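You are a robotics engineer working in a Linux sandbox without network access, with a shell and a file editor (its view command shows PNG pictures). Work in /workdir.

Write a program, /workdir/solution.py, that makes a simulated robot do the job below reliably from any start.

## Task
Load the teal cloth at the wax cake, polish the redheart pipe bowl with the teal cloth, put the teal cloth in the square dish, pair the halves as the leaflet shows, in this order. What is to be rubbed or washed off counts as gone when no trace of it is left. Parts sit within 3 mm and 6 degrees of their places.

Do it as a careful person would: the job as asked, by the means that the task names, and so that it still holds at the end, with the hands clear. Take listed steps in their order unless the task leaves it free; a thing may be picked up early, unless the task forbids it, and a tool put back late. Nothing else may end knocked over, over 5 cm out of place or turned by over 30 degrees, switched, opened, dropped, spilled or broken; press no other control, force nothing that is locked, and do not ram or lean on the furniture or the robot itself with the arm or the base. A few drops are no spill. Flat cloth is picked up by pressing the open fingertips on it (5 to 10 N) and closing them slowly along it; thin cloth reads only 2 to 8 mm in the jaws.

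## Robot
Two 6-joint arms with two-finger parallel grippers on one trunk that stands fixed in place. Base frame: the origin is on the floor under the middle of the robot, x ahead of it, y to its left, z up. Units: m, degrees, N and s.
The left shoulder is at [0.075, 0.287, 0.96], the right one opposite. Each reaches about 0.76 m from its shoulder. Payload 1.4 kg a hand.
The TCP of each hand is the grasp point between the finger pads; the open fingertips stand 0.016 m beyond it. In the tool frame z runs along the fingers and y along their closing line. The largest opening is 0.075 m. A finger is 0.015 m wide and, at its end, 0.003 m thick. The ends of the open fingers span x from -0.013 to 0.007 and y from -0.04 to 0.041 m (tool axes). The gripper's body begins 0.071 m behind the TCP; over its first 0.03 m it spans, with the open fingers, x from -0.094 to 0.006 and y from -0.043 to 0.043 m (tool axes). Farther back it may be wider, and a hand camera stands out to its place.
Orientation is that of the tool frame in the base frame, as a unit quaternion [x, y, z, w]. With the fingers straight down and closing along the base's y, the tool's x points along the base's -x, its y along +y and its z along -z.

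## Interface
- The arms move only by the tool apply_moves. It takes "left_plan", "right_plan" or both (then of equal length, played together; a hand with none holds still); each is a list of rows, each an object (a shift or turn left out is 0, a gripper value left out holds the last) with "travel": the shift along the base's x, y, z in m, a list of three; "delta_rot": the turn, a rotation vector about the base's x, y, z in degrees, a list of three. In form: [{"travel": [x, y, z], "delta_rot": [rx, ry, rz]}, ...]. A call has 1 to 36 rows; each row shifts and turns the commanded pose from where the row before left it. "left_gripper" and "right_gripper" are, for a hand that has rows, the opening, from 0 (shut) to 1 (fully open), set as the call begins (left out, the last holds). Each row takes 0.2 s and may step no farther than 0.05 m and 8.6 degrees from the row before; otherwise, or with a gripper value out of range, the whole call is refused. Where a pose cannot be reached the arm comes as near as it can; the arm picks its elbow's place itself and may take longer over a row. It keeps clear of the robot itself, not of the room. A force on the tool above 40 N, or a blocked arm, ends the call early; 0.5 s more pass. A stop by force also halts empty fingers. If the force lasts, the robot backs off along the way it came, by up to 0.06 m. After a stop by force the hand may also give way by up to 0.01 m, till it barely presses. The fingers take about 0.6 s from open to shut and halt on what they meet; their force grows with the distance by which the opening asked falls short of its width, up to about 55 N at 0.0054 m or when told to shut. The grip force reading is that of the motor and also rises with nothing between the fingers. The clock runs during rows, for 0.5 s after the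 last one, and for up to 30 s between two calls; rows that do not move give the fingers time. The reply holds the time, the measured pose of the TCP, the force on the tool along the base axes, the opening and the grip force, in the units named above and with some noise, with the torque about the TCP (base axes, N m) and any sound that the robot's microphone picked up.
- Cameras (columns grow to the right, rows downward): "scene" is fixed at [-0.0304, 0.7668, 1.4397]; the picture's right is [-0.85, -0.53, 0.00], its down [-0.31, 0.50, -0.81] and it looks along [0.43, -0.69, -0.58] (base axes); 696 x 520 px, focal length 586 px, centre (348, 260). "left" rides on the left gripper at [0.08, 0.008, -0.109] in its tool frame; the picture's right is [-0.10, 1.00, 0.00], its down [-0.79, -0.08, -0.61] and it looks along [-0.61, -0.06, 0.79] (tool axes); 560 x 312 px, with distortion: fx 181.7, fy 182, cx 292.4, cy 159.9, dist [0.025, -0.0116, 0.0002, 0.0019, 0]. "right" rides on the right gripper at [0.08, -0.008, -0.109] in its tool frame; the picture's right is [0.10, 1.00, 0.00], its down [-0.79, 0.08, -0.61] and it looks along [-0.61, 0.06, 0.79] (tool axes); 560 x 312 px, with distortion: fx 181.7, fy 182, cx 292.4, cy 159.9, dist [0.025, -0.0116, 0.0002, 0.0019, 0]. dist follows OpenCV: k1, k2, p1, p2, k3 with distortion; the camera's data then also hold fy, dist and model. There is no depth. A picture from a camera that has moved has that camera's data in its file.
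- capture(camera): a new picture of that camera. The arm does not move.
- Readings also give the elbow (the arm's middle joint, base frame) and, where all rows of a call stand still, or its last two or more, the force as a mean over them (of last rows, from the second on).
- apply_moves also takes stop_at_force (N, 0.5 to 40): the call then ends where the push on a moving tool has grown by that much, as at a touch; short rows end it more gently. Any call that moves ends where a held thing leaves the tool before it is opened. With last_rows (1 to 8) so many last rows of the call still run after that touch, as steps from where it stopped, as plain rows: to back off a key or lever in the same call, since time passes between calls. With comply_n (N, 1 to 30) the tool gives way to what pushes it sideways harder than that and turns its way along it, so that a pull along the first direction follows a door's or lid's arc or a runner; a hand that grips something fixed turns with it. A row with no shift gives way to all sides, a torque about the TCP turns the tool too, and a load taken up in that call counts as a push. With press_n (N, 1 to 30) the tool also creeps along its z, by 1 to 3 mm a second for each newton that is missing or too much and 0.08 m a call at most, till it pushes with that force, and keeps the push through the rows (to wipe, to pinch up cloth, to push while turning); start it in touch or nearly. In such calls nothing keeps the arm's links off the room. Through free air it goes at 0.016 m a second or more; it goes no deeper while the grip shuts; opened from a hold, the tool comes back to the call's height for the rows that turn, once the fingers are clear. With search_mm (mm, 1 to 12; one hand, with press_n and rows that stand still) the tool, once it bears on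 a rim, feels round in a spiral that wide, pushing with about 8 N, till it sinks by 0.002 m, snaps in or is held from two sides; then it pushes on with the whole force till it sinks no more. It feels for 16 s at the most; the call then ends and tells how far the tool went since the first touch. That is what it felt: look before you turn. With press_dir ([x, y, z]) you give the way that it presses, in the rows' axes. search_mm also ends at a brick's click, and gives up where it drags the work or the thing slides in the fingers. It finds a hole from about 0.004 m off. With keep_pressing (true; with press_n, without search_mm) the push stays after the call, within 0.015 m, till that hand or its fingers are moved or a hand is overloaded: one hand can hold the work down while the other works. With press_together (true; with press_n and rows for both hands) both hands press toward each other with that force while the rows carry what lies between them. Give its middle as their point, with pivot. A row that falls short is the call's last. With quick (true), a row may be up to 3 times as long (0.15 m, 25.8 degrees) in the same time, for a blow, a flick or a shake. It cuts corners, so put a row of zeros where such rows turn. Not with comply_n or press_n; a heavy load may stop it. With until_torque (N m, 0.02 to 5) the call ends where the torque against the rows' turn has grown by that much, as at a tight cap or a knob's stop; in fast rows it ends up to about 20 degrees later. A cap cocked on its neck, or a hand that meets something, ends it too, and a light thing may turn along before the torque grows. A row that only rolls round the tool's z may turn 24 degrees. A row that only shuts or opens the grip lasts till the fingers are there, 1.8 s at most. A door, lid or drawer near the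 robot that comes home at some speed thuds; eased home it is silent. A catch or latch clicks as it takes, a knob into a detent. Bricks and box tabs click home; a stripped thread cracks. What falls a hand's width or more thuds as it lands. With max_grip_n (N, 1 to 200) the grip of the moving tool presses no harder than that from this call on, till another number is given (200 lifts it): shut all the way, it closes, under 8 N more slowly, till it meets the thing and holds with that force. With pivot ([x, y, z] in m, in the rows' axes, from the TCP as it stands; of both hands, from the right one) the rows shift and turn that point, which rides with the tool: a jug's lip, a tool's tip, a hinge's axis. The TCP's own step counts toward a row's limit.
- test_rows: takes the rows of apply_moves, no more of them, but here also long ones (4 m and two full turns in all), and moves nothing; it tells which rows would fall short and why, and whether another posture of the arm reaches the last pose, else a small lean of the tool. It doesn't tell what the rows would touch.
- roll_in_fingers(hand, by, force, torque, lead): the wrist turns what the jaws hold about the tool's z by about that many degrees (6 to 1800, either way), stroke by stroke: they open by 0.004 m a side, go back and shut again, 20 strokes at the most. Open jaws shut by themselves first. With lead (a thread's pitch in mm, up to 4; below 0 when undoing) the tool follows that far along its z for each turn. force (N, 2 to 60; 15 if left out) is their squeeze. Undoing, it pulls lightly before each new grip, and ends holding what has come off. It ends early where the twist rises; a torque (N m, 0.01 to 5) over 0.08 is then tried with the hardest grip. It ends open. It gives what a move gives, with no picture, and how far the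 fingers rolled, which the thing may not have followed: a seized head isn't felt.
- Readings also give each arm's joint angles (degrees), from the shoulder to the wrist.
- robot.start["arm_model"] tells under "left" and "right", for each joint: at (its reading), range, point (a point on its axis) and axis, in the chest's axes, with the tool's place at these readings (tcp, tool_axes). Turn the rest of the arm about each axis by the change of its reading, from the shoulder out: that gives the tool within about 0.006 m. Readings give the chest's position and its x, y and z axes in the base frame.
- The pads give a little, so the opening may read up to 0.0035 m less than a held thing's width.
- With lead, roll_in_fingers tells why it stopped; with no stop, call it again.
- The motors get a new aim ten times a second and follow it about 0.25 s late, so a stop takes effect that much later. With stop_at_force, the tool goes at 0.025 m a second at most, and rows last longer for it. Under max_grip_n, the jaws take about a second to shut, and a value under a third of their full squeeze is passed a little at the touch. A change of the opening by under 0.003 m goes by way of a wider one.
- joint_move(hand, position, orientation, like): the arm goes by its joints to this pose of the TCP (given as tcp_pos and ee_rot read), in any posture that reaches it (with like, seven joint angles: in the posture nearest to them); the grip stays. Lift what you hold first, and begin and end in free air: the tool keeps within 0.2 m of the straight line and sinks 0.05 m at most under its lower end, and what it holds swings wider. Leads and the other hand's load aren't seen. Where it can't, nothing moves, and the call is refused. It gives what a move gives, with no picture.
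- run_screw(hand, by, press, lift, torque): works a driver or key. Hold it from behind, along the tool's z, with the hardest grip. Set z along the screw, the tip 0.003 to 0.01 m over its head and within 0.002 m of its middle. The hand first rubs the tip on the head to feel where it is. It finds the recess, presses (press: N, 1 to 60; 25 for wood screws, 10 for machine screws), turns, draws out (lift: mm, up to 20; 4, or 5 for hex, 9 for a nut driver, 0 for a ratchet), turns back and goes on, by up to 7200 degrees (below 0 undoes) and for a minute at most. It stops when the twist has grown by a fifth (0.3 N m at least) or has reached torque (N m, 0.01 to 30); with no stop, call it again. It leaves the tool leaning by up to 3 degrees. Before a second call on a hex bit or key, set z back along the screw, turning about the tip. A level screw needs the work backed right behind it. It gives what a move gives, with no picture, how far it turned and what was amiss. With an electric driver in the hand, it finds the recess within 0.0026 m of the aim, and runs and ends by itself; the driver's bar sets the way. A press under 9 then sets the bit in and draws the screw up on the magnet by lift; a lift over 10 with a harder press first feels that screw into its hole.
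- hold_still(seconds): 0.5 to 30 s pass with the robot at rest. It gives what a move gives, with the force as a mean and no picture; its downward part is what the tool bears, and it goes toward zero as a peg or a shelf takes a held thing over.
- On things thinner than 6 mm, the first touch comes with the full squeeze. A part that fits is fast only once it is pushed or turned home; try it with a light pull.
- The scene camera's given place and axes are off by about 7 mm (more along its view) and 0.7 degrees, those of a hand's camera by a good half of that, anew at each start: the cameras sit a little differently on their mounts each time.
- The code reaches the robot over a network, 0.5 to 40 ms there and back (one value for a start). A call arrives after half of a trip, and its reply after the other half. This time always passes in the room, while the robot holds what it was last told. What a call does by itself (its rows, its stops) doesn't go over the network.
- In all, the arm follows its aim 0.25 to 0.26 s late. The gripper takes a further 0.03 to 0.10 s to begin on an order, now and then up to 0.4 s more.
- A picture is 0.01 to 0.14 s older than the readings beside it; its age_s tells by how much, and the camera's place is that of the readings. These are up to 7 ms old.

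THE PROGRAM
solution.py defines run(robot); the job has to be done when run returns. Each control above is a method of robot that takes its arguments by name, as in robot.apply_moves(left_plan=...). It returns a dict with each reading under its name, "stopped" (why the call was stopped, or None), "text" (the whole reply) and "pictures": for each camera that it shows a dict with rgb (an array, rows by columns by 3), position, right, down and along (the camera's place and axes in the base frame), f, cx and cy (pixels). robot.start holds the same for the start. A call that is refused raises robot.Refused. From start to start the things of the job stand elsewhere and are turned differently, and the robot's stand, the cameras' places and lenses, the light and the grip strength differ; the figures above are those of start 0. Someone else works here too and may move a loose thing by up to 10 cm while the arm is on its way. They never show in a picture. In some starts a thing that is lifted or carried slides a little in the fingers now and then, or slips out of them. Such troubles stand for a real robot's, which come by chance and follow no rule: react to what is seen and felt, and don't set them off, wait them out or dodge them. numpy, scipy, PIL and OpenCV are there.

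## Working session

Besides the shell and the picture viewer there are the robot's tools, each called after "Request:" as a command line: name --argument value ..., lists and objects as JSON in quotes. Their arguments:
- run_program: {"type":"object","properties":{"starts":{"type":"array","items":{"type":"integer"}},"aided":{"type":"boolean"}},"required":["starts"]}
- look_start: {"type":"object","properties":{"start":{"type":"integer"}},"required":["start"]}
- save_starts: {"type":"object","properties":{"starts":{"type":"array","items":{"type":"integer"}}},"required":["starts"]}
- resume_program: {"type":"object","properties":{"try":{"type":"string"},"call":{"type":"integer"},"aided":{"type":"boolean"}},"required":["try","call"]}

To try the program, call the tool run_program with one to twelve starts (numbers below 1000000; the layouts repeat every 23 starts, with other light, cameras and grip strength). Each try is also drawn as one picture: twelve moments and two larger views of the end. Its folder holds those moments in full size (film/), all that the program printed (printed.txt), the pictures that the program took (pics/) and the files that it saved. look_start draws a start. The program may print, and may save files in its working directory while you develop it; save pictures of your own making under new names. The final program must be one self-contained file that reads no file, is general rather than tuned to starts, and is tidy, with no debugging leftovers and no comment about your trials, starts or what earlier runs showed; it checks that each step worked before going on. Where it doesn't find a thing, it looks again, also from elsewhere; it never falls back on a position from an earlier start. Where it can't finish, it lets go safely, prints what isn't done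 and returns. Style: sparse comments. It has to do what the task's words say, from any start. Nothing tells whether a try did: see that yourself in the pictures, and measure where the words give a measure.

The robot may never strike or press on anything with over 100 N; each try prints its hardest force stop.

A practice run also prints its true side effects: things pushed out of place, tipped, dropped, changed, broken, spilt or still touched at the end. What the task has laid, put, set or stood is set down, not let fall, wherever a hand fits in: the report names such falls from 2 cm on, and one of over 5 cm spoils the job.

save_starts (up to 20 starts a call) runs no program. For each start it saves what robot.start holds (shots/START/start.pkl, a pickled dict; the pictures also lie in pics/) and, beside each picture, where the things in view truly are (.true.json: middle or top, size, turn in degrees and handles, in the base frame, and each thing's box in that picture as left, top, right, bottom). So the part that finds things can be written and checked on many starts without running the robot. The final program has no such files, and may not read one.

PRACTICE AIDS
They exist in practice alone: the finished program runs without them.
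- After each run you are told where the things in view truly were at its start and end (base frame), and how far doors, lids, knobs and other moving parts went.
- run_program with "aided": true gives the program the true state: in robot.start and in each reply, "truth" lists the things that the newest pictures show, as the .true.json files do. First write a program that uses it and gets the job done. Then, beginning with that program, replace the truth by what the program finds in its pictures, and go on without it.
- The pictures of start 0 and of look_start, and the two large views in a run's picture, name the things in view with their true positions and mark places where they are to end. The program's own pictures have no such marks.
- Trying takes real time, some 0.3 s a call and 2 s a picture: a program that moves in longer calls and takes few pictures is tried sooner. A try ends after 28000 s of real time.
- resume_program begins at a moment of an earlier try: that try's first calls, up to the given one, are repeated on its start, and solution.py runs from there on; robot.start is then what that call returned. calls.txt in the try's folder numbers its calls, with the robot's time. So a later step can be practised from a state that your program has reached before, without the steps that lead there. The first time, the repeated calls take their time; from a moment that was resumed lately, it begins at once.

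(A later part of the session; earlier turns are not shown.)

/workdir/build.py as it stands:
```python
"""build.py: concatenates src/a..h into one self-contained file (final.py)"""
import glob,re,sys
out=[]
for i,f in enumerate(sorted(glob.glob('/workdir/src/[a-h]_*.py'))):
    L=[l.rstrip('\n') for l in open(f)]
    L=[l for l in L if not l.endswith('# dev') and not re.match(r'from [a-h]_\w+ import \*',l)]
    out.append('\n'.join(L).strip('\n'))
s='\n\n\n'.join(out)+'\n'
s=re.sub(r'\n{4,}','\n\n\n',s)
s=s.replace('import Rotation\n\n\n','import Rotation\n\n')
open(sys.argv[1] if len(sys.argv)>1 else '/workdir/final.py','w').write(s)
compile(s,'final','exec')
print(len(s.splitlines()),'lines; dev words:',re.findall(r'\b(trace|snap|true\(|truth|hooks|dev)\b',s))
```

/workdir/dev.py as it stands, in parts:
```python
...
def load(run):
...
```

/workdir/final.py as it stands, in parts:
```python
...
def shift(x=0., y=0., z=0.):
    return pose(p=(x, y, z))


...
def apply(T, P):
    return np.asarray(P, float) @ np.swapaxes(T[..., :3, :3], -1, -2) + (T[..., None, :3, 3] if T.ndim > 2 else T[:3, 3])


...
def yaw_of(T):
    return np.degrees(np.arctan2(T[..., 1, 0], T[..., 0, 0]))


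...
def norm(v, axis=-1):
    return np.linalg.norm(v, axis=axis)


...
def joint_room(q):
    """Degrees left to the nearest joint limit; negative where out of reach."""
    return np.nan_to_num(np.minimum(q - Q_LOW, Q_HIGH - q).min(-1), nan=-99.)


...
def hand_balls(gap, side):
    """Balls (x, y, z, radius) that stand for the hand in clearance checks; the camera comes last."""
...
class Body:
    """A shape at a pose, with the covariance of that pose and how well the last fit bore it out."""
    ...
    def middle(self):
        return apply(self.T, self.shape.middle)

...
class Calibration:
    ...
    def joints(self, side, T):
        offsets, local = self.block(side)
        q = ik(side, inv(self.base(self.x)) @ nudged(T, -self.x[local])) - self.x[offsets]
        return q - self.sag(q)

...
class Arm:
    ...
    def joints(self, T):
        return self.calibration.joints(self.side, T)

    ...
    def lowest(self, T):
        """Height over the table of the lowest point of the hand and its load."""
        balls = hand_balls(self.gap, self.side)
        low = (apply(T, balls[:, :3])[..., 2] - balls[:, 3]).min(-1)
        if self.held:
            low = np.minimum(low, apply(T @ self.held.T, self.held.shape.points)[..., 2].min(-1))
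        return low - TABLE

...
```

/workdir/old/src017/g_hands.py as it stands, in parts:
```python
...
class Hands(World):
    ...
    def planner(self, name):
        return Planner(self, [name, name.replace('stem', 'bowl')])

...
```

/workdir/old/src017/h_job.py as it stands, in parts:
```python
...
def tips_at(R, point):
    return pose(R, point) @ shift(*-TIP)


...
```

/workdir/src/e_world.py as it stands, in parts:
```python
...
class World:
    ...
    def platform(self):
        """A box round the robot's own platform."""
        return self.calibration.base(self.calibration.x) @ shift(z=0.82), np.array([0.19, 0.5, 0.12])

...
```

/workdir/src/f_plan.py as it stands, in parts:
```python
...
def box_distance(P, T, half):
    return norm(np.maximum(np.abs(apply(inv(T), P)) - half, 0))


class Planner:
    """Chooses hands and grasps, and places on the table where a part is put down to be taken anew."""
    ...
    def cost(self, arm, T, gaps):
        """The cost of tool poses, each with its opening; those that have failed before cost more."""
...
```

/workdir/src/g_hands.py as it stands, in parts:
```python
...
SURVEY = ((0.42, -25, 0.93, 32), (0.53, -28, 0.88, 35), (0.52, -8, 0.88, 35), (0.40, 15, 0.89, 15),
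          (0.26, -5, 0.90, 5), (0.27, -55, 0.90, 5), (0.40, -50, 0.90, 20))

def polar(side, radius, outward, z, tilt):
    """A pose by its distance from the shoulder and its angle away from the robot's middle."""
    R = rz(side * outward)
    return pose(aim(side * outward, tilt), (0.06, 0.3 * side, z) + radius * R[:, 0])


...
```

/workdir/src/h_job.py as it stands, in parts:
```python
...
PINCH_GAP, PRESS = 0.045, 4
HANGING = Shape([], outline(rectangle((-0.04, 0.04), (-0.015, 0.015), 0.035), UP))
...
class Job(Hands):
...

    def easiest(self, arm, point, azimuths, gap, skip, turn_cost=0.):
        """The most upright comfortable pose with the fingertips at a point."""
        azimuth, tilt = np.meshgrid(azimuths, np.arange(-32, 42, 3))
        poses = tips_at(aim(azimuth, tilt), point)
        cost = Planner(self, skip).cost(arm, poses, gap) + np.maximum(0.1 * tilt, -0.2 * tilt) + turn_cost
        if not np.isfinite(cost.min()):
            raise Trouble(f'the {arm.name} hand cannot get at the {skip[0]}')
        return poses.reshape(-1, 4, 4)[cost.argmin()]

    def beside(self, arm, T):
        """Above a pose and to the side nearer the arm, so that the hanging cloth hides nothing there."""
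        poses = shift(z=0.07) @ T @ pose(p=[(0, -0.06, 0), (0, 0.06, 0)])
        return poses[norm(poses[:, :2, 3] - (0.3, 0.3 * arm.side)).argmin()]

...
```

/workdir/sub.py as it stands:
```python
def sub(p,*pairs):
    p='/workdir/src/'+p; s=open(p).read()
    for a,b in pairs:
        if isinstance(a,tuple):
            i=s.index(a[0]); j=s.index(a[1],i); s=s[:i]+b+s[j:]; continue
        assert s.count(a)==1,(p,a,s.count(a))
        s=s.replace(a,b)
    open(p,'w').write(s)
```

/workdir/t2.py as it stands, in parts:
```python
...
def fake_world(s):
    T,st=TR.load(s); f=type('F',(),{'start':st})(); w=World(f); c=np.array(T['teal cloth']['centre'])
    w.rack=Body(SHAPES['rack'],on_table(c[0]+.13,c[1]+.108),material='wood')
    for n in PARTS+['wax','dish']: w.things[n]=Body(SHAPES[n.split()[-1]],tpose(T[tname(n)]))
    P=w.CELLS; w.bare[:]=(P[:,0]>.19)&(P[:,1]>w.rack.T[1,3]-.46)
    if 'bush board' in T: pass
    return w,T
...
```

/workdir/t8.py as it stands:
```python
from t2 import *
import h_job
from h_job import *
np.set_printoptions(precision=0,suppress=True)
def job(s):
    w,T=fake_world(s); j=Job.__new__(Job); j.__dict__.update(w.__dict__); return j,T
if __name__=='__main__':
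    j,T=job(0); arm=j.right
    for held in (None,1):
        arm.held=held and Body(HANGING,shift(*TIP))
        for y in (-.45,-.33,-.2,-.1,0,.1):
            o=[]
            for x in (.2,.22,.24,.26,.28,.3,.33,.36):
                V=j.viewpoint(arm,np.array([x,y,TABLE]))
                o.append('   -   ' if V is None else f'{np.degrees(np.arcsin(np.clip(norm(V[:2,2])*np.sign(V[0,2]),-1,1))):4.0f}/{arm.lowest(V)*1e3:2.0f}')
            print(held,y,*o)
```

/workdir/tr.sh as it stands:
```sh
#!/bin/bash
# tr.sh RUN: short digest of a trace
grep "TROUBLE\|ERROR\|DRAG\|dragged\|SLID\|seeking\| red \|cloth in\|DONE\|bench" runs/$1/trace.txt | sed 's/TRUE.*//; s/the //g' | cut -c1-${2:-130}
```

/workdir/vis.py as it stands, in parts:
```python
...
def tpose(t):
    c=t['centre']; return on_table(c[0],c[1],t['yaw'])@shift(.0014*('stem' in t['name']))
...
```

```bash
cd /workdir; cat src/e_world.py
```

```text
from d_arms import *

FLAT = spread((1, 1, 0.02), (0.02, 0.02, 0.8))
PARTS = [f'{wood} {kind}' for kind in ('bowl', 'stem') for wood in WOODS]


def describe(name):
    words = name.split()
    return SHAPES[words[-1]], WOODS.get(words[0], 'yellow')


def likeness(view, body, blockers=()):
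    """Shares of the body's outline that are in view, that have its colour, and of its surroundings that do not."""
    if view.depth(body.middle) < 0.04:
        return 0., 0., 0.
    pieces, others = body.pieces(), [b for b in blockers if b is not body]
    uv = view.project(np.vstack(pieces))
    if any(b.shape is SHAPES['rack'] and off_rack(b, body) == 0 for b in others):
        pieces = [np.maximum(P, (-9, -9, TABLE + RACK_TOP)) for P in pieces]
    nearer = [p for b in others if b.shape is not SHAPES['rack'] and b.middle[2] > body.middle[2] - 0.012
              and view.depth(b.middle) < view.depth(body.middle) for p in b.pieces()]
    alike = [p for b in others if b.material == body.material for p in b.pieces()]
    shown = ~view.hidden & ~view.cover(nearer, 1)
    whole = cv2.erode(view.cover(pieces[:1]).astype(np.uint8), np.ones((2, 2))) > 0
    inside, around = whole & shown, view.cover(pieces, 4) & ~view.cover(pieces + alike, 1) & shown
    if inside.sum() < 12:
        return 0., 0., 0.
    image = view.maps[body.material]
    return (inside.sum() / whole.sum() * view.shows(uv, -1, False).mean(), image[inside].mean(),
            1 - image[around].sum() / (around.sum() + 10))


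def off_rack(rack, body):
    return norm(np.maximum(np.abs(apply(inv(rack.T), body.middle)[:2] + (0.005, 0)) - (0.042, 0.165), 0))


def merit(view, body, blockers=(), expected=False):
    """From 0 to 1, how surely the picture shows the body as fitted. Where it was expected, good edges are enough."""
    shown, fill, apart = likeness(view, body, blockers)
    colour = max(ramp(fill, 0.25, 0.8) * ramp(apart, 0.2, 0.85), expected * 0.85 * ramp(body.support, 0.5, 0.72))
    return body.support * colour * ramp(shown, 0.15, 0.6) * (body.seen > 12)


def vantage(view, body):
    """How fit a view is to judge a thing: near enough, and not too flat."""
    sight = view.T[:3, 3] - body.middle
    return ramp(norm(sight), 0.68, 0.3) * ramp(sight[2] / norm(sight), 0.1, 0.36) * (view.depth(body.middle) > 0.04)


def snugness(view, part, rack):
    """How well a held part fits by its cross edges, which alone move when it slides in the fingers."""
    X, target, normal, _, trust = match(view, part, (), 1.8)
    across = np.abs(normal[:, 1]) > 0.7
    if across.sum() < 5:
        return 0.
    _, fill, apart = likeness(view, part, [rack])
    miss = pulls(view, part, X, target, normal)[1]
    return (trust / (1 + (miss / 1.1) ** 4))[across].mean() * (1 + ramp(fill, 0.4, 0.85)) * (1 + ramp(apart, 0.5, 0.9)) / 4


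def slide(view, body, image, reach):
    """Shifts a body over the table to where its outline covers most of its colour, and gives that score."""
    uv = view.project(apply(body.T, body.shape.points))
    low = np.floor(uv.min(0)).astype(int) - 3
    size = np.ceil(uv.max(0)).astype(int) + 4 - low
    if size.max() > 220:
        return -1.
    inside = np.zeros(size[::-1], np.uint8)
    cv2.fillConvexPoly(inside, cv2.convexHull(np.rint((uv - low) * 16).astype(np.int32)), 255, cv2.LINE_AA, 4)
    inside = cv2.erode(inside, np.ones((2, 2)), anchor=(0, 0)).astype(np.float32) / 255
    template = 1.5 * inside - 0.5 * cv2.dilate(inside, np.ones((5, 5)))
    patch = cv2.warpAffine(image, np.float32([[1, 0, reach - low[0]], [0, 1, reach - low[1]]]), tuple((size + 2 * reach).tolist()))
    _, score, _, at = cv2.minMaxLoc(cv2.matchTemplate(patch, template, cv2.TM_CCORR))
    middle = body.middle
    body.T = shift(*(view.on_level(view.project(middle) + np.array(at) - reach, middle[2]) - middle)) @ body.T
    return score


def locate(view, name, seed, blockers, taken, rest=np.eye(4)):
    """The best fit of a thing that lies near a pixel, turned any way. Pixels that are taken tell nothing."""
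    shape, material = describe(name)
    image = np.where(taken, -0.05, view.maps[material] - 0.45).astype(np.float32)
    middle = apply(rest, shape.middle)
    at = view.on_level(seed, TABLE + middle[2])
    reach = int(np.clip(0.014 * view.f[0] / max(view.depth(at), 0.05), 4, 22))
    bodies = [Body(shape, on_table(*at[:2], yaw) @ shift(*-middle[:2]) @ rest, 36 * FLAT, material) for yaw in range(0, 360, 10)]
    scores = np.array([slide(view, b, image, reach) for b in bodies])
    peaks = np.flatnonzero((scores >= np.roll(scores, 1)) & (scores >= np.roll(scores, -1)) & (scores > 0.6 * scores.max()))
    peaks = peaks[np.argsort(-scores[peaks])[:3]]
    best = None
    for k in sorted(set(peaks) | set((peaks[:2] + 18) % 36)):
        body = bodies[k]
        slide(view, body, image, 3)
        fit(view, [body], None, blockers, (3, 2, 1.6))
        body.merit = merit(view, body, blockers) * (ramp(likeness(view, body, blockers)[2], 0.6, 0.85) if name == 'wax' else 1)
        if best is None or body.merit > best.merit:
            best = body
    return best


def find_rack(view, sway):
    """The rack is a long strip of wood with a rail along its far side."""
    shape, first = SHAPES['rack'], view.T
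    image = np.pad(cv2.GaussianBlur(np.where(view.hidden, 0.4, view.maps['wood']).astype(np.float32), (0, 0), 2), 1)
    weight = np.repeat([1., -1.], [len(shape.probes), len(shape.around)])
    grid = np.stack(np.meshgrid(np.arange(0.4, 0.78, 0.012), np.arange(-0.35, 0.42, 0.012), np.arange(-24, 25, 4)), -1).reshape(-1, 3)
    scores = []
    for some in np.array_split(grid, 20):
        uv = view.project(apply(on_table(*some.T), np.vstack([shape.probes, shape.around])))
        u, v = np.moveaxis(np.clip(np.rint(uv) + 1, 0, view.size + 1).astype(int), -1, 0)
        scores.append(image[v, u] @ weight)
    fits = []
    for place in grid[np.argsort(-np.concatenate(scores))[:8]]:
        view.T, rack = first, Body(shape, on_table(*place), 900 * FLAT, 'wood')
        fit(view, [rack], sway, (), (6, 4, 3, 2, 1.6))
        rack.merit = rack.support * ramp(rack.seen, 60, 200) * ramp(likeness(view, rack)[1], 0.2, 0.55)
        fits.append(rack)
    view.T = first
    return max(fits, key=lambda b: b.merit)


class Things(dict):
    def __missing__(self, name):
        raise Trouble(f'the {name} is lost from sight')


class World:
    """What is known about the things on the table, kept up to date from the hand cameras."""
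    CELLS = np.stack(np.meshgrid(np.arange(0.15, 0.9, 0.01), np.arange(-0.6, 0.75, 0.01), TABLE), -1).reshape(-1, 3)

    def __init__(self, robot):
        self.robot, self.calibration, self.arms = robot, Calibration(), []
        self.arms += [Arm(robot, name, self.calibration, self.arms) for name in SIDE]
        self.left, self.right = self.arms
        self.rack = Body(SHAPES['rack'], on_table(0.6, 0.05), material='wood')
        self.things, self.last_seen, self.fallen = Things(), {}, set()
        self.bare, self.covered = np.zeros((2, len(self.CELLS)))

    def other(self, arm):
        return self.right if arm is self.left else self.left

    def bodies(self):
        return [self.rack] + list(self.things.values())

    def platform(self):
        """A box round the robot's own platform."""
        return self.calibration.base(self.calibration.x) @ shift(z=0.82), np.array([0.19, 0.5, 0.12])

    def picture(self, arm):
        return View(self.robot.capture(camera=arm.name)['pictures'][arm.name])

    def find_mount(self, arm):
        """Finds the camera's place on the hand from the outline of the open fingers."""
        view = self.picture(arm)
        edges = hand_outline(arm.gap, arm.side)
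        on = np.vstack([edges[:, 0] + s * (edges[:, 1] - edges[:, 0]) for s in (0.1, 0.3, 0.5, 0.7, 0.9)])
        out = np.tile(edges[:, 2], (5, 1)) * 0.0015
        dark = ramp(np.log(view.rgb.max(2) + 6), 4.7, 4.1)
        hand = Body(Shape([], [[a, b, (1, 0, 0), (1, 0, 0)] for a, b, _ in edges]), np.eye(4))
        for seed in range(4):
            view.T = arm.mount
            home_in(view, [(dark, np.vstack([on - out, on + out]), np.repeat([1., -1.], len(on)))], spread(4.5, 0.2), seed)
            fit(view, [hand], spread(5, 0.25), (), (4, 3, 2, 2), [arm.mount])
            if hand.support > 0.8:
                arm.mount = view.T
                return True
        return False

    def hide_arm(self, view, arm):
        links = np.array(chain(arm.side, arm.q)[1])
        balls = [(*(a + s * (b - a)), 0.05) for a, b in zip(links, links[1:]) for s in np.linspace(0, 1, 7)]
        hand = hand_balls(arm.gap, arm.side)
        balls = np.vstack([balls, np.column_stack([apply(arm.T, hand[:, :3]), hand[:, 3] + 0.006])])
        corners = np.vstack([ring(1.1, 8), ring(1.1, 8)[:, [0, 2, 1]], ring(1.1, 8)[:, [2, 0, 1]]])
        view.hidden |= view.cover([b[:3] + b[3] * corners for b in balls if view.depth(b[:3]) > b[3] + 0.02])

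    def overview(self, picture):
        """The rack as the scene camera shows it past the arms."""
        view = View(picture)
        for arm in self.arms:
            self.hide_arm(view, arm)
        view.read_colours()
        return find_rack(view, spread(7, 0.6))

    def look(self, arm, focus=()):
        """Takes a picture, and corrects the hand's pose and the things by it. Those in focus may have moved."""
        view = self.picture(arm)
        self.calibration.advance(arm.side, arm.q)
        expected, sway, _ = self.calibration.expect(arm.side, arm.q, arm.mount)
        view.T = expected
        view.hidden = view.cover([apply(arm.T, piece) for piece in hand_pieces(arm.gap)], 2)
        self.hide_arm(view, self.other(arm))
        view.read_colours()
        view.hidden |= cv2.dilate((view.maps['teal'] > 0.6).astype(np.uint8), np.ones((3, 3))) > 0
        if arm.held and arm.held.shape.solids:
            if arm.held.name in focus:
                self.check_held(view, arm)
            view.hidden |= view.cover(arm.held.moved(arm.T @ arm.held.T).pieces(), 3)
        view.fresh = set()
        doubt = np.sqrt(np.trace(sway[:3, :3])) / 0.2 * view.f[0] + np.radians(np.sqrt(np.trace(sway[3:, 3:]))) * view.f[0]
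        best = (0., expected, {}, None)
        for attempt in range(8 if doubt > 14 else 3):
            view.T = expected
            if doubt > 7 or attempt:
                self.align(view, sway * 1.5 + spread(2, 0.5), attempt)
            best = max(best, self.fit_all(view, expected, sway, focus), key=lambda fitted: fitted[0] + 0.03 * (fitted is best))
            if best[0] > 0.78 or attempt and best[0] > 0.7:
                break
        view.score, view.T, fits, cov = best
        if view.score > (0.65 if doubt > 10 else 0.4):
            self.calibration.learn(arm.side, arm.q, arm.mount, view.T, cov)
        else:
            view.T, fits = expected, {}
        view.rack = fits.pop('rack', None) is not None
        view.sure = doubt < 14 or view.rack
        if view.sure:
            self.review(view, fits, focus)
        snap(self, view, arm)  # dev
        return view

    def in_view(self, view, body):
        P = apply(body.T, body.shape.probes)
        return (view.shows(view.project(P)) & (view.depth(P) > 0.04)).mean()

    def align(self, view, cov, seed):
        shape = self.rack.shape
        probes = [(view.maps['wood'], apply(self.rack.T, np.vstack([shape.probes, shape.around])),
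                   np.repeat([1., -1.], [len(shape.probes), len(shape.around)]))]
        probes += [(view.maps[b.material], apply(b.T, b.shape.probes), np.full(len(b.shape.probes), 0.5))
                   for b in self.things.values() if b.shape.solids and self.in_view(view, b) > 0.5]
        home_in(view, probes, cov, seed)

    def fit_all(self, view, expected, sway, focus):
        """Fits the camera and the things in view, and again without those that disagree."""
        start, known = view.T, dict(self.things, rack=self.rack)
        weights = {n: len(edge_points(view, b, known.values())[0]) for n, b in known.items()
                   if b.shape.solids and self.in_view(view, b) > (0.1 if n == 'rack' else 0.25)}
        weights = {n: w if n == 'rack' else min(w, 110) * known[n].trust * (1 + (n in focus)) * ramp(view.depth(known[n].middle), 0.035, 0.1)
                   for n, w in weights.items() if w > (60 if n == 'rack' else 20)}
        names = list(weights)
        for _ in range(3):
            view.T = start
            fits = {n: self.rack.moved() if n == 'rack' else self.things[n].moved(cov=self.looseness(n, n in focus)) for n in names}
            blockers = [b for n, b in [('rack', self.rack), *self.things.items()] if n not in fits] + list(fits.values())
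            cov = fit(view, list(fits.values()), sway, blockers, (4, 2.5, 1.8), [expected])
            for n, b in fits.items():
                b.merit = b.support * (b.seen > 60) if n == 'rack' else merit(view, b, blockers, True)
            agree = [n for n, b in fits.items() if b.merit > (0.6 if n == 'rack' else 0.45)]
            if agree == names:
                break
            names = agree
        surprise = between(expected, view.T) @ inv(sway) @ between(expected, view.T)
        score = sum(weights[n] * fits[n].support for n in names) / (sum(weights.values()) + 1e-6) * ramp(surprise, 150, 50)
        return score, view.T, {n: fits[n] for n in names}, cov

    def looseness(self, name, doubted):
        body = self.things[name]
        if off_rack(self.rack, body) == 0:
            return spread(1.5, 2) if doubted else spread(0.3, 0.5)
        return body.cov + FLAT * (16 if doubted else 1.5)

    def review(self, view, fits, focus):
        """Keeps what fitted, and searches the picture for things that are unknown or have gone from their place."""
        for name, body in list(self.things.items()):
            if name in fits:
                fits[name].trust = max(body.trust, fits[name].merit * vantage(view, body))
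                self.things[name] = fits[name]
                view.fresh.add(name)
            elif body.shape.solids and vantage(view, body) > 0.5:
                shown, fill, _ = likeness(view, body, self.bodies())
                if shown > 0.6:
                    body.trust *= 0.3 if fill < 0.4 else 0.8
        held = [a.held.name for a in self.arms if a.held]
        doubted = {n for n in focus if n not in fits or fits[n].merit < 0.75}
        doubted |= {n for n in ['wax'] + PARTS if n not in self.things or self.things[n].trust < 0.65}
        for material in WOODS.values():
            kinds = [n for n in ['wax'] + PARTS if describe(n)[1] == material and n not in held and n not in self.fallen]
            if doubted & set(kinds):
                self.search(view, material, kinds, doubted)
        if 'cloth' not in held:
            self.find_cloth(view)
        if 'dish' in doubted or 'dish' not in self.things or self.things['dish'].trust < 0.65:
            self.find_dish(view)
        self.note_bare(view)
        self.last_seen.update({name: self.things[name].middle for name in view.fresh & set(self.things)})

    def blobs(self, view, material, taken):
        """Patches of a material on the table or the rack that nothing explains, each with its size against a bowl's."""
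        mask = cv2.morphologyEx(((view.maps[material] > 0.5) & ~taken).astype(np.uint8), cv2.MORPH_OPEN, np.ones((3, 3)))
        count, labels, stats, centres = cv2.connectedComponentsWithStats(mask)
        on_rack = view.cover(self.rack.pieces())
        for k in range(1, count):
            blob = (labels == k).astype(np.uint8)
            at = view.on_level(centres[k], TABLE + 0.013 + RACK_TOP * on_rack[blob > 0].mean())
            usual = Body(SHAPES['bowl'], shift(*at - 0.013 * UP) @ pose(rz(45)))
            if stats[k, 4] > 25 and 0.17 < at[0] < 0.88 and -0.58 < at[1] < 0.62 and vantage(view, usual) > 0.2:
                around = (cv2.dilate(blob, np.ones((11, 11))) > cv2.dilate(blob, np.ones((5, 5)))) & ~taken
                if around.sum() > 10 and np.maximum(view.maps['table'], on_rack)[around].mean() > 0.4:
                    yield at, stats[k, 4] / max(view.cover(usual.pieces()).sum(), 1)

    def search(self, view, material, kinds, doubted):
        sure = [self.rack] + [b for n, b in self.things.items() if n not in doubted and b.trust > 0.5]
        taken = [view.hidden | view.cover([p for b in sure for p in b.pieces()], grow) for grow in (2, 0)]
        for at, size in self.blobs(view, material, taken[0]):
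            found = {n: locate(view, n, view.project(at), sure, taken[1]) for n in kinds if (1.2 < size < 5 if n == 'wax' else 0.2 < size < 1.9)}
            found = {n: b for n, b in found.items() if b and b.merit > 0.5 and off_rack(self.rack, b) > 0.005}
            if not found:
                continue
            name = max(found, key=lambda n: found[n].merit + 0.05 * (n in doubted))
            body = found[name]
            body.trust = body.merit * vantage(view, body)
            rivals = {n: b for n, b in self.things.items() if n == name or b.shape.solids and norm((b.middle - body.middle)[:2]) < 0.024}
            if all(body.merit > b.merit + 0.03 if n in view.fresh else body.trust > b.trust for n, b in rivals.items()):
                for n in rivals:
                    del self.things[n]
                self.things[name] = body
                view.fresh = view.fresh - set(rivals) | {name}

    def lookalikes(self, view, name):
        """The pixels that are hidden, or show something else of a part's colour."""
        material = describe(name)[1]
        pieces = [p for n, b in self.things.items() if n != name and b.trust > 0.3 and b.material == material for p in b.pieces()]
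        return view.hidden | view.cover(pieces + [apply(self.rack.T, LABEL)] * (material == 'pale'), 2)

    def strays(self, view, name):
        """Where the picture shows wood of a fallen part's kind that nothing else explains, the likeliest place first."""
        places = [at for at, size in self.blobs(view, describe(name)[1], self.lookalikes(view, name)) if 0.2 < size < 1.9]
        return sorted(places, key=lambda at: norm(at - self.last_seen[name]))

    def recognise(self, name, at, views):
        """A fallen part may lie on any side, on the rack or propped up; each way is tried against all the pictures."""
        others, kind = [self.rack] + [b for n, b in self.things.items() if n != name], name.split()[1]
        (shape, material), rng = describe(name), np.random.default_rng(0)

        def refined(T, cov, reaches):
            body = Body(shape, T, cov, material)
            for view in views:
                body.cov = body.cov + 0.05 * cov
                fit(view, [body], None, others, reaches)
            fits = [body.moved(cov=0.5 * FLAT) for view in views]
            for view, b in zip(views, fits):
                fit(view, [b], None, others, (1.8,))
            body.merit = np.average([merit(v, b, others) for v, b in zip(views, fits)], None, [likeness(v, body, others)[0] + 0.01 for v in views])
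            body.merit -= 30 * max(TABLE - 0.002 - apply(body.T, shape.corners)[:, 2].min(), 0)
            return body

        rests = [shift(z=max(at[2] - TABLE - 0.013, 0)) @ rest for rest in RESTS[kind]]
        firsts = [locate(view, name, view.project(at), others, self.lookalikes(view, name), rest) for view in views for rest in rests]
        bodies = [refined(body.T, spread(3, 5), (3, 2, 1.6)) for body in firsts if body]
        for keep in (8, 6, 4, 3, 2):
            bodies = sorted(bodies, key=lambda b: -b.merit)[:keep]
            for k in list(range(len(bodies))) * 3:
                T = nudged(bodies[k].T @ shift(*shape.middle), rng.normal(0, np.repeat([0.001, 12], 3))) @ shift(*-shape.middle)
                bodies[k] = max(bodies[k], refined(T, spread(4, 10), (4, 2.5, 1.8)), key=lambda b: b.merit)
        best = max(bodies, key=lambda b: b.merit + 0.02 * upright(b.T), default=None)
        trace('recognise', name, *([best.merit, best.middle * 1e3, best.T[2, :3], yaw_of(best.T)] if best else []), true(name))  # dev
        if best and best.merit > 0.52:
            best.trust, best.cov, flat = best.merit, spread(1, 1.5), settled(kind, best.T)
            if abs(apply(flat, shape.middle)[2] - best.middle[2]) < 0.0065 and norm(between(flat, best.T)[3:]) < 9:
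                best.T, best.cov = flat, FLAT
                self.fallen -= {name} if upright(flat) else set()
            self.things[name], self.last_seen[name] = best, best.middle

    def from_above(self, view, image, height, step=0.002):
        """The picture laid flat on a level, and the place of each of its cells."""
        P = np.stack(np.meshgrid(np.arange(0.13, 0.72, step), np.arange(-0.56, 0.45, step), TABLE + height), -1)[:, :, 0]
        uv = view.project(P)
        shown = view.shows(uv) & (view.depth(P) > 0.04) & (norm(P - view.T[:3, 3]) < 0.5)
        return view.sample(image, uv), shown, P

    def find_cloth(self, view):
        known = self.things.get('cloth')
        if known:
            uv = view.project(apply(known.T, known.shape.probes))
            bare = view.shows(uv) & (view.depth(known.middle) > 0.05) & (view.sample(view.maps['table'], uv) > 0.5)
            known.trust *= 0.3 if bare.mean() > 0.6 else 1
        teal, shown, P = self.from_above(view, view.maps['teal'], 0.004)
        count, labels, stats, _ = cv2.connectedComponentsWithStats((teal > 0.5).astype(np.uint8))
        if count > 1 and 300 < stats[1:, 4].max() < 4000:
            blob = labels == 1 + stats[1:, 4].argmax()
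            (x, y), size, angle = cv2.minAreaRect(P[blob][:, :2].astype(np.float32))
            edge = ndimage.binary_dilation(blob, iterations=9) & ~ndimage.binary_dilation(blob, iterations=5)
            cloth = Body(SHAPES['cloth'], on_table(x, y, angle + 90 * (size[0] > size[1])), material='teal')
            cloth.patch, cloth.trust = P[blob], shown[edge].mean() * ramp(norm(cloth.middle - view.T[:3, 3]), 0.7, 0.35)
            if known is None or cloth.trust > min(0.8, known.trust):
                self.things['cloth'] = cloth
                view.fresh.add('cloth')

    def find_dish(self, view):
        """The dish is a bright rim of known size: all four sides must stand out from the table."""
        known = self.things.get('dish')
        if known and self.in_view(view, known) > 0.3:
            dish = known.moved(cov=16 * FLAT)
            fit(view, [dish], None, (), (4, 3, 2))
            if dish.support > 0.7 and dish.seen > 30 and known.trust > 0.6:
                dish.trust, self.things['dish'] = known.trust, dish
                view.fresh.add('dish')
                return
            known.trust *= 0.4 if dish.support < 0.35 and dish.seen > 40 else 1
        light, shown, P = self.from_above(view, np.ascontiguousarray(view.tint[..., 2]), 0.016)
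        plain, _, _ = self.from_above(view, ramp(norm(view.tint[..., :2]), 0.2, 0.12), 0.016)
        teal, _, _ = self.from_above(view, view.maps['teal'], 0.016)
        plain = cv2.blur(np.maximum(plain * shown, cv2.dilate(teal, np.ones((5, 5)))), (35, 35))
        step = [cv2.GaussianBlur(cv2.Sobel(light, cv2.CV_32F, 1 - k, k) / 8, (0, 0), 1.) * shown for k in (0, 1)]
        best, place = 0., None
        for yaw in range(0, 180, 5):
            R, sides = rz(yaw)[:2, :2], []
            for out, half, span in (((1, 0), 31, 19), ((-1, 0), 31, 19), ((0, 1), 26, 24), ((0, -1), 26, 24)):
                n = R @ out
                kernel = np.zeros((81, 81), np.float32)
                ends = [tuple(np.rint(40 + n * half + s * span * np.array([-n[1], n[0]])).astype(int).tolist()) for s in (1, -1)]
                cv2.line(kernel, *ends, 1.)
                fall = np.clip(-(step[0] * np.float32(n[0]) + step[1] * np.float32(n[1])), -0.06, 0.06)
                sides.append(cv2.dilate(cv2.filter2D(fall, -1, kernel / kernel.sum()), np.ones((3, 3))))
            score = (np.min(sides, 0) + np.mean(sides, 0)) / 0.12 * ramp(plain, 0.6, 0.85)
            if score.max() > best:
                best, place = score.max(), on_table(*P.reshape(-1, 3)[score.argmax(), :2], yaw)
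        if best > 0.35:
            dish = Body(SHAPES['dish'], place, 16 * FLAT)
            fit(view, [dish], None, (), (3, 2))
            dish.merit = dish.trust = dish.support * ramp(best, 0.2, 0.6)
            if dish.trust > 0.4 and (known is None or dish.trust > min(known.trust, 0.6)):
                self.things['dish'] = dish
                view.fresh.add('dish')

    def note_bare(self, view):
        """Counts, for each patch of the table, the pictures that show it bare and those that show something unknown."""
        uv = view.project(self.CELLS)
        u, v = np.clip(np.rint(uv), 0, view.size - 1).astype(int).T
        known = view.cover([p for b in self.bodies() for p in b.pieces()], 3)
        shown = view.shows(uv) & ~known[v, u] & (view.depth(self.CELLS) > 0.04) & (norm(self.CELLS - view.T[:3, 3]) < 0.55)
        table = view.maps['table'][v, u] > 0.3
        self.bare += shown & table
        self.covered += shown & ~table

    def check_held(self, view, arm):
        """Keeps the part's pose in the fingers unless the picture clearly shows that it has slid; a turn needs stronger proof."""
        held, R = arm.held, block_diag(arm.T[:3, :3], arm.T[:3, :3])

        def refit(T, mm, deg, reaches):
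            part = held.moved(T, R @ spread((mm, 0.3, mm), (0.5, deg, 0.5)) @ R.T)
            fit(view, [part], None, (), reaches)
            part.merit = snugness(view, part, self.rack)
            return part

        part = refit(arm.T @ held.T, 0.4, 0.4, (2, 1.6))
        if part.merit < 0.6:
            slid = [refit(shift(z=-drop / 1000) @ arm.T @ pose(ry(pitch)) @ held.T, 1.5, 2, (3, 2))
                    for drop in (-3, 0, 3, 6, 9, 13, 18) for pitch in (0, -10, 10, -22, 22)]
            turns = {b: norm(between(b.T, part.T)[3:]) for b in slid}
            slid = [b for b in slid if b.merit > max(1.5 * part.merit + 0.07, min(0.5 + 0.02 * turns[b], 0.77))]
            if slid:
                other = max(slid, key=lambda b: b.merit - 8 * norm(b.middle - part.middle) - 0.008 * turns[b])
                trace('SLID', between(held.T, inv(arm.T) @ other.T), part.merit, other.merit)  # dev
                held.T = inv(arm.T) @ other.T

    def home(self, name):
        wood, kind = name.split()
        return self.rack.T @ POCKETS[wood] @ (SEAT if kind == 'stem' else np.eye(4))

    def examine(self, view, name):
        """Fits a part that should be in the rack, lying flat on its seat or askew. Tells whether it is in its place."""
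        home, others = self.home(name), [self.rack] + [b for n, b in self.things.items() if n != name]
        R = block_diag(home[:3, :3], home[:3, :3])

        def refit(x, y, z, pitch, cov, doubt):
            part = Body(describe(name)[0], home @ pose(ry(pitch), np.array([x, y, z]) / 1000), R @ cov @ R.T, describe(name)[1])
            fit(view, [part], None, others, (3, 2, 1.6))
            part.merit = merit(view, part, others, True)
            return part.merit - doubt, part

        if 'stem' in name:
            flat, shifts = spread((2, 1.5, 0.25), (0.3, 0.3, 2.5)), ((-5, 0), (-10, 0), (0, 4), (0, -4))
            askew = [(x, y, z, pitch) for y in (-3, 0, 3) for x, z, pitch in ((3, 6, -8), (8, 7, -14), (14, 9, -15))]
        else:
            flat, shifts = spread((0.7, 0.7, 0.3), (0.4, 0.4, 1.2)), ()
            askew = [(x, y, z, pitch) for y in (-3, 0, 3) for x, z, pitch in ((-4, 3, 6), (-10, 3.5, 7), (0, 5, 0))]
        fits = [refit(0, 0, 0, 0, flat, 0)]
        if fits[0][0] < 0.8:
            fits += [refit(x, y, 0, 0, flat, 0.06) for x, y in shifts] + [refit(*a, spread(2, 4), 0.12) for a in askew]
        part = max(fits, key=lambda f: f[0])[1]
        off = between(np.eye(4), inv(home) @ part.T)
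        trace('examine', name, off, part.merit, fits[0][0], true(name))  # dev
        if part.merit < 0.5:
            return False
        part.trust, self.things[name] = max(part.merit, 0.7), part
        return norm(np.r_[min(off[0], off[0] / 3), 1.25 * off[1], off[2]]) < 0.0026 and norm(off[3:]) < 5
```

```bash
cd /workdir; cat > t10.py <<'EOF'
from t8 import *
j,T=job(19)
for arm in j.arms:
  for place in SURVEY+((0.21,-5,.9,-14),(0.22,0,.89,-18),(0.22,-8,.89,-16)):
    P=polar(arm.side,*place); balls=hand_balls(OPEN,arm.side)
    print(arm.name,place,arm.joints(P),joint_room(arm.joints(P)).round(),((box_distance(apply(P,balls[:,:3]),*j.platform())-balls[:,3]).min()*1e3).round(),(P@arm.mount)[:3,3]*1e3, round(arm.lowest(P)*1e3))
EOF
python t10.py; ./tr.sh 033_start42 160 | head -40
```

```text
left (0.42, -25, 0.93, 32) [-25.  14. 103.  31.   0.   0.] 53.0 129.0 [330. 182. 981.] 174
left (0.53, -28, 0.88, 35) [-28.  38.  80.  26.  -0.  -0.] 56.0 212.0 [418. 118. 924.] 124
left (0.52, -8, 0.88, 35) [-8. 36. 84. 25. -0. -0.] 59.0 242.0 [449. 252. 924.] 124
left (0.4, 15, 0.89, 15) [15. 26. 92. 47.  0. -0.] 37.0 139.0 [343. 383. 975.] 134
left (0.26, -5, 0.9, 5) [ -5.   5. 117.  53.   0.   0.] 31.0 57.0 [ 231.  292. 1002.] 144
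left (0.27, -55, 0.9, 5) [-55.   7. 115.  53.   0.  -0.] 31.0 -8.0 [ 169.  156. 1002.] 144
left (0.4, -50, 0.9, 20) [-50.  21.  98.  41.   0.  -0.] 43.0 53.0 [250.  84. 976.] 144
left (0.21, -5, 0.9, -14) [ -5.  12. 113.  68.   0.  -0.] 16.0 66.0 [ 219.  293. 1026.] 144
left (0.22, 0, 0.89, -18) [  0.  19. 109.  70.   0.   0.] 14.0 75.0 [ 238.  307. 1019.] 134
left (0.22, -8, 0.89, -16) [ -8.  17. 111.  68.   0.  -0.] 16.0 71.0 [ 233.  283. 1017.] 134
right (0.42, -25, 0.93, 32) [ 25.  14. 103.  31.  -0.  -0.] 53.0 129.0 [ 330. -184.  980.] 174
right (0.53, -28, 0.88, 35) [28. 38. 80. 26.  0.  0.] 56.0 212.0 [ 418. -119.  923.] 124
right (0.52, -8, 0.88, 35) [ 8. 36. 84. 25.  0.  0.] 59.0 242.0 [ 449. -254.  923.] 124
right (0.4, 15, 0.89, 15) [-15.  26.  92.  47.  -0.   0.] 37.0 139.0 [ 342. -384.  974.] 134
right (0.26, -5, 0.9, 5) [  5.   5. 117.  53.  -0.  -0.] 31.0 57.0 [ 230. -294. 1001.] 144
right (0.27, -55, 0.9, 5) [ 55.   7. 115.  53.  -0.   0.] 31.0 -8.0 [ 170. -157. 1001.] 144
right (0.4, -50, 0.9, 20) [50. 21. 98. 41. -0.  0.] 43.0 53.0 [251. -86. 975.] 144
right (0.21, -5, 0.9, -14) [  5.  12. 113.  68.  -0.   0.] 16.0 66.0 [ 218. -295. 1025.] 144
right (0.22, 0, 0.89, -18) [  0.  19. 109.  70.   0.   0.] 14.0 75.0 [ 237. -308. 1019.] 134
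right (0.22, -8, 0.89, -16) [  8.  17. 111.  68.  -0.   0.] 16.0 71.0 [ 232. -284. 1017.] 134
33 p14 t64 bench [inf] 0.00
59 p22 t98 bench [0.0] 0.00
99 p31 t176 red [45.5 49.7 53.0 56.5 60.1]
112 p33 t207 red [53.6 58.6 62.3 66.2 70.3]
123 p35 t231 red [96.5 101.0 104.1 107.3 111.5]
134 p37 t255 red [98.1 101.7 104.3 106.9 110.6]
140 p39 t265 TROUBLE right hand cannot get at dish
140 p39 t265 TROUBLE right hand cannot get at dish
140 p39 t265 TROUBLE right hand cannot get at dish
140 p39 t265 TROUBLE right hand cannot get at dish
140 p39 t265 TROUBLE right hand cannot get at dish
140 p39 t265 TROUBLE right hand cannot get at dish
```

```bash
cd /workdir; python - <<'EOF'
from sub import sub
sub('g_hands.py',("""          (0.26, -5, 0.90, 5), (0.27, -55, 0.90, 5), (0.40, -50, 0.90, 20))""","""          (0.22, -8, 0.89, -16), (0.26, -5, 0.90, 5), (0.27, -55, 0.90, 5), (0.40, -50, 0.90, 20))"""))
EOF
cat > t11.py <<'EOF'
from t8 import *
for s in range(23):
    j,T=job(s); arm=j.right; o=[]
    c=T['teal cloth']; cloth=Body(SHAPES['cloth'],tpose(c)); j.things['cloth']=cloth
    skew=np.tile([0, -12, 12, -25, 25], 2)
    try:
        P=j.easiest(arm, cloth.middle, yaw_of(cloth.T) + np.repeat([0, 180], 5) + skew, PINCH_GAP, ['cloth'], 0.12 * np.abs(skew))
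        o.append(f'cloth {cloth.middle[:2]*1e3} az {np.degrees(np.arctan2(-P[1,0],-P[0,0])):4.0f} tilt {np.degrees(np.arcsin(-P[2,0])):3.0f} {Planner(j,["cloth"]).cost(arm,P[None],PINCH_GAP)}')
    except Trouble as e: o.append('cloth NONE')
    del j.things['cloth']
    arm.held=Body(HANGING,shift(*TIP)); wax=j.things['wax']
    try:
        P=j.easiest(arm, apply(wax.T, (0, 0, 0.032)), yaw_of(wax.T) + np.arange(0, 360, 15), 0.004, ['wax'])
        o.append(f'wax {wax.middle[:2]*1e3} az {np.degrees(np.arctan2(-P[1,0],-P[0,0])):4.0f} tilt {np.degrees(np.arcsin(-P[2,0])):3.0f} {Planner(j,["wax"]).cost(arm,np.array([P,j.beside(arm,P)]),.004)}')
    except Trouble as e: o.append('wax NONE')
    print(s,' | '.join(o))
EOF
python t11.py; nproc; cat solution.py; (time python t2.py 0 1 2 3 4 5 6 7 > t2a.txt & python t2.py 8 9 10 11 12 13 14 15 > t2b.txt & python t2.py 16 17 18 19 20 21 22 > t2c.txt; wait); cat t2a.txt t2b.txt t2c.txt
```

```text
2
import sys; sys.path[:0]=['/workdir','/workdir/src']
import dev, hooks, h_job
def run(robot):
    r=dev.Rec(robot)
    try: h_job.run(r)
    finally: r.save()
0 2s holB[24] l-33 l+27
1 2s holB[27] lE27 l+51
2 2s holB[27] l+54n r+51 | purS[24] r+33n l+52
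3 2s 
4 2s 
5 3s purS[26] r+45 l+45
6 2s holB[26] lE51 r+51 | purS[25] r+33 l+52 | holS[24] r+33 r+52
7 2s 
8 2s holB[25] lE54 l+45
9 1s 
10 2s 
11 1s boxB NONE
12 3s purS NONE | redS[24] r+52 l+52
13 2s 
14 2s purB[24] l+-12 l+45 | holB[25] lE54 l+48
15 2s eboS[25] r+45n
16 2s 
17 3s purS[25] r+42n l+42
18 2s holB[28] lE27 l+45 | purS[30] r+38 l+42
19 2s holB[43] l-58n l+27 | purS[27] l+51n
20 2s purS[25] r+33 l+52
21 3s purS[23] r+38n l+52
22 2s boxB[43] l-48 l+20 | holB[15] l+45n | eboB[25] lE20 l+45Traceback (most recent call last):
  File "/workdir/t11.py", line 4, in <module>
    c=T['teal cloth']; cloth=Body(SHAPES['cloth'],tpose(c)); j.things['cloth']=cloth
                                                  ~~~~~^^^
  File "/workdir/vis.py", line 7, in tpose
    c=t['centre']; return on_table(c[0],c[1],t['yaw'])@shift(.0014*('stem' in t['name']))
                                             ~^^^^^^^
KeyError: 'yaw'

real	0m18.359s
user	0m11.345s
sys	0m0.839s
```

```bash
cd /workdir; python - <<'EOF'
from t2 import *
T,_=TR.load(0); print(T['teal cloth'])
EOF
sed -i "s/cloth=Body(SHAPES\['cloth'\],tpose(c))/cloth=Body(SHAPES['cloth'],on_table(*c['centre'][:2],0))/" t11.py; python t11.py; python build.py; python -m py_compile final.py; wc -l final.py
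```

```text
{'name': 'teal cloth', 'centre': [0.455, 0.002, 0.742], 'corners': [[0.417, -0.05, 0.742], [0.501, -0.044, 0.742], [0.492, 0.055, 0.742], [0.408, 0.049, 0.742]], 'top_z': 0.745, 'own_corners': [[0.408, 0.049, 0.742], [0.417, -0.05, 0.742], [0.501, -0.044, 0.742], [0.492, 0.055, 0.742]], 'lies_open': 1.0, 'box': [435, 182, 495, 207]}
0 cloth [455.   2.] az   -0 tilt  10 [0.] | wax [ 429. -115.] az   23 tilt   1 [0. 0.]
1 cloth [505. -48.] az   -0 tilt  13 [0.] | wax [ 380. -147.] az  -68 tilt   1 [0. 0.]
2 cloth [505. -98.] az   -0 tilt  10 [0.] | wax [329. -25.] az  134 tilt   1 [0. 3.]
3 cloth [455.   2.] az   -0 tilt  10 [0.] | wax [360. -96.] az  -39 tilt   1 [0. 0.]
4 cloth [455. -48.] az   -0 tilt   4 [0.] | wax [ 371. -106.] az   14 tilt   1 [0. 0.]
5 cloth [455. -98.] az   -0 tilt   1 [0.] | wax [ 282. -156.] az  -63 tilt   1 [ 0. 18.]
6 cloth [ 505. -148.] az   -0 tilt   4 [0.] | wax [ 464. -251.] az  -80 tilt   1 [0. 0.]
7 cloth [455.   2.] az   -0 tilt  10 [0.] | wax [ 392. -110.] az  -59 tilt   1 [0. 0.]
8 cloth [455. -98.] az   -0 tilt   1 [0.] | wax [ 340. -102.] az  -19 tilt   1 [0. 0.]
9 cloth [455. -98.] az   -0 tilt   1 [0.] | wax [ 342. -136.] az  -55 tilt   1 [0. 0.]
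10 cloth [455. -98.] az   -0 tilt   1 [0.] | wax [324. -91.] az  -18 tilt   1 [0. 0.]
11 cloth [505. -98.] az   -0 tilt  10 [0.] | wax [399. -82.] az    9 tilt   1 [0. 0.]
12 cloth [505.  52.] az   -0 tilt  31 [0.] | wax [420. -44.] az   75 tilt   1 [0. 0.]
13 cloth [455. -48.] az   -0 tilt   4 [0.] | wax [354. -43.] az   26 tilt   1 [0. 0.]
14 cloth [ 455. -148.] az   -0 tilt   1 [0.] | wax [ 329. -226.] az  111 tilt   1 [0. 1.]
15 cloth [455. -98.] az   -0 tilt   1 [0.] | wax [340. -95.] az  -39 tilt   1 [0. 0.]
16 cloth [455. -98.] az   -0 tilt   1 [0.] | wax [349. -78.] az   91 tilt   1 [0. 0.]
17 cloth [455. -48.] az   -0 tilt   4 [0.] | wax [ 298. -135.] az  -29 tilt   1 [0. 1.]
18 cloth [455. -48.] az   -0 tilt   4 [0.] | wax [363. -99.] az  -55 tilt   1 [0. 0.]
19 cloth [455.   2.] az   -0 tilt  10 [0.] | wax [359. -13.] az   35 tilt   1 [0. 0.]
20 cloth [ 505. -148.] az   -0 tilt   4 [0.] | wax [ 316. -150.] az  -67 tilt   1 [0. 0.]
21 cloth [505. -48.] az   -0 tilt  13 [0.] | wax [ 371. -146.] az  -32 tilt   1 [0. 0.]
22 cloth [455. -48.] az   -0 tilt   4 [0.] | wax [ 352. -163.] az  -63 tilt   1 [0. 0.]
2258 lines; dev words: ['trace', 'trace']
2258 final.py
```

```bash
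cd /workdir; python - <<'EOF'
from sub import sub
sub('h_job.py',
('''skip, turn_cost=0.):
        """The most upright comfortable pose with the fingertips at a point."""''','''skip, turn_cost=0., stroke=np.zeros(3)):
        """The most upright comfortable pose with the fingertips at a point, and room for a stroke either way."""'''),
('''        poses = tips_at(aim(azimuth, tilt), point)
        cost = Planner(self, skip).cost(arm, poses, gap) + np.maximum(0.1 * tilt, -0.2 * tilt) + turn_cost
''','''        poses, planner = tips_at(aim(azimuth, tilt), point), Planner(self, skip)
        cost = np.maximum(*[planner.cost(arm, shift(*s * stroke) @ poses, gap) for s in (-1, 1)])
        cost += np.maximum(0.1 * tilt, -0.2 * tilt) + turn_cost
'''),
('''"""Above a pose and to the side nearer the arm, so''','''"""Above a pose and to its easier side, so'''),
('''        return poses[norm(poses[:, :2, 3] - (0.3, 0.3 * arm.side)).argmin()]''',
'''        return poses[(Planner(self).cost(arm, poses, 0.004) + 30 * norm(poses[:, :2, 3] - (0.3, 0.3 * arm.side))).argmin()]'''),
("""0.004, ['wax'])""","""0.004, ['wax'], stroke=0.035 * wax.T[:3, 1])"""))
EOF
sed -i "s/0.004, \['wax'\])/0.004, ['wax'], stroke=0.035*wax.T[:3,1])/" t11.py; python t11.py | cut -d'|' -f2
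```

```text
 wax [ 429. -115.] az   23 tilt   1 [0. 0.]
 wax [ 380. -147.] az  -53 tilt   1 [0. 0.]
 wax [329. -25.] az  134 tilt   1 [0. 0.]
 wax [360. -96.] az  -39 tilt   1 [0. 0.]
 wax [ 371. -106.] az   14 tilt   1 [0. 0.]
 wax [ 282. -156.] az   57 tilt   1 [0. 0.]
 wax [ 464. -251.] az  -80 tilt   1 [0. 0.]
 wax [ 392. -110.] az  -59 tilt   1 [0. 0.]
 wax [ 340. -102.] az  -19 tilt   1 [0. 0.]
 wax [ 342. -136.] az  -55 tilt   1 [0. 0.]
 wax [324. -91.] az  -18 tilt   1 [0. 0.]
 wax [399. -82.] az    9 tilt   1 [0. 0.]
 wax [420. -44.] az   90 tilt   1 [0. 0.]
 wax [354. -43.] az   26 tilt   1 [0. 0.]
 wax [ 329. -226.] az  111 tilt   1 [0. 1.]
 wax [340. -95.] az  -39 tilt   1 [0. 0.]
 wax [349. -78.] az   91 tilt   1 [0. 0.]
 wax [ 298. -135.] az   46 tilt   1 [0. 0.]
 wax [363. -99.] az  -55 tilt   1 [0. 0.]
 wax [359. -13.] az   35 tilt   1 [0. 0.]
 wax [ 316. -150.] az  -52 tilt   1 [0. 0.]
 wax [ 371. -146.] az  -32 tilt   1 [0. 0.]
 wax [ 352. -163.] az  -63 tilt   1 [0. 0.]
```

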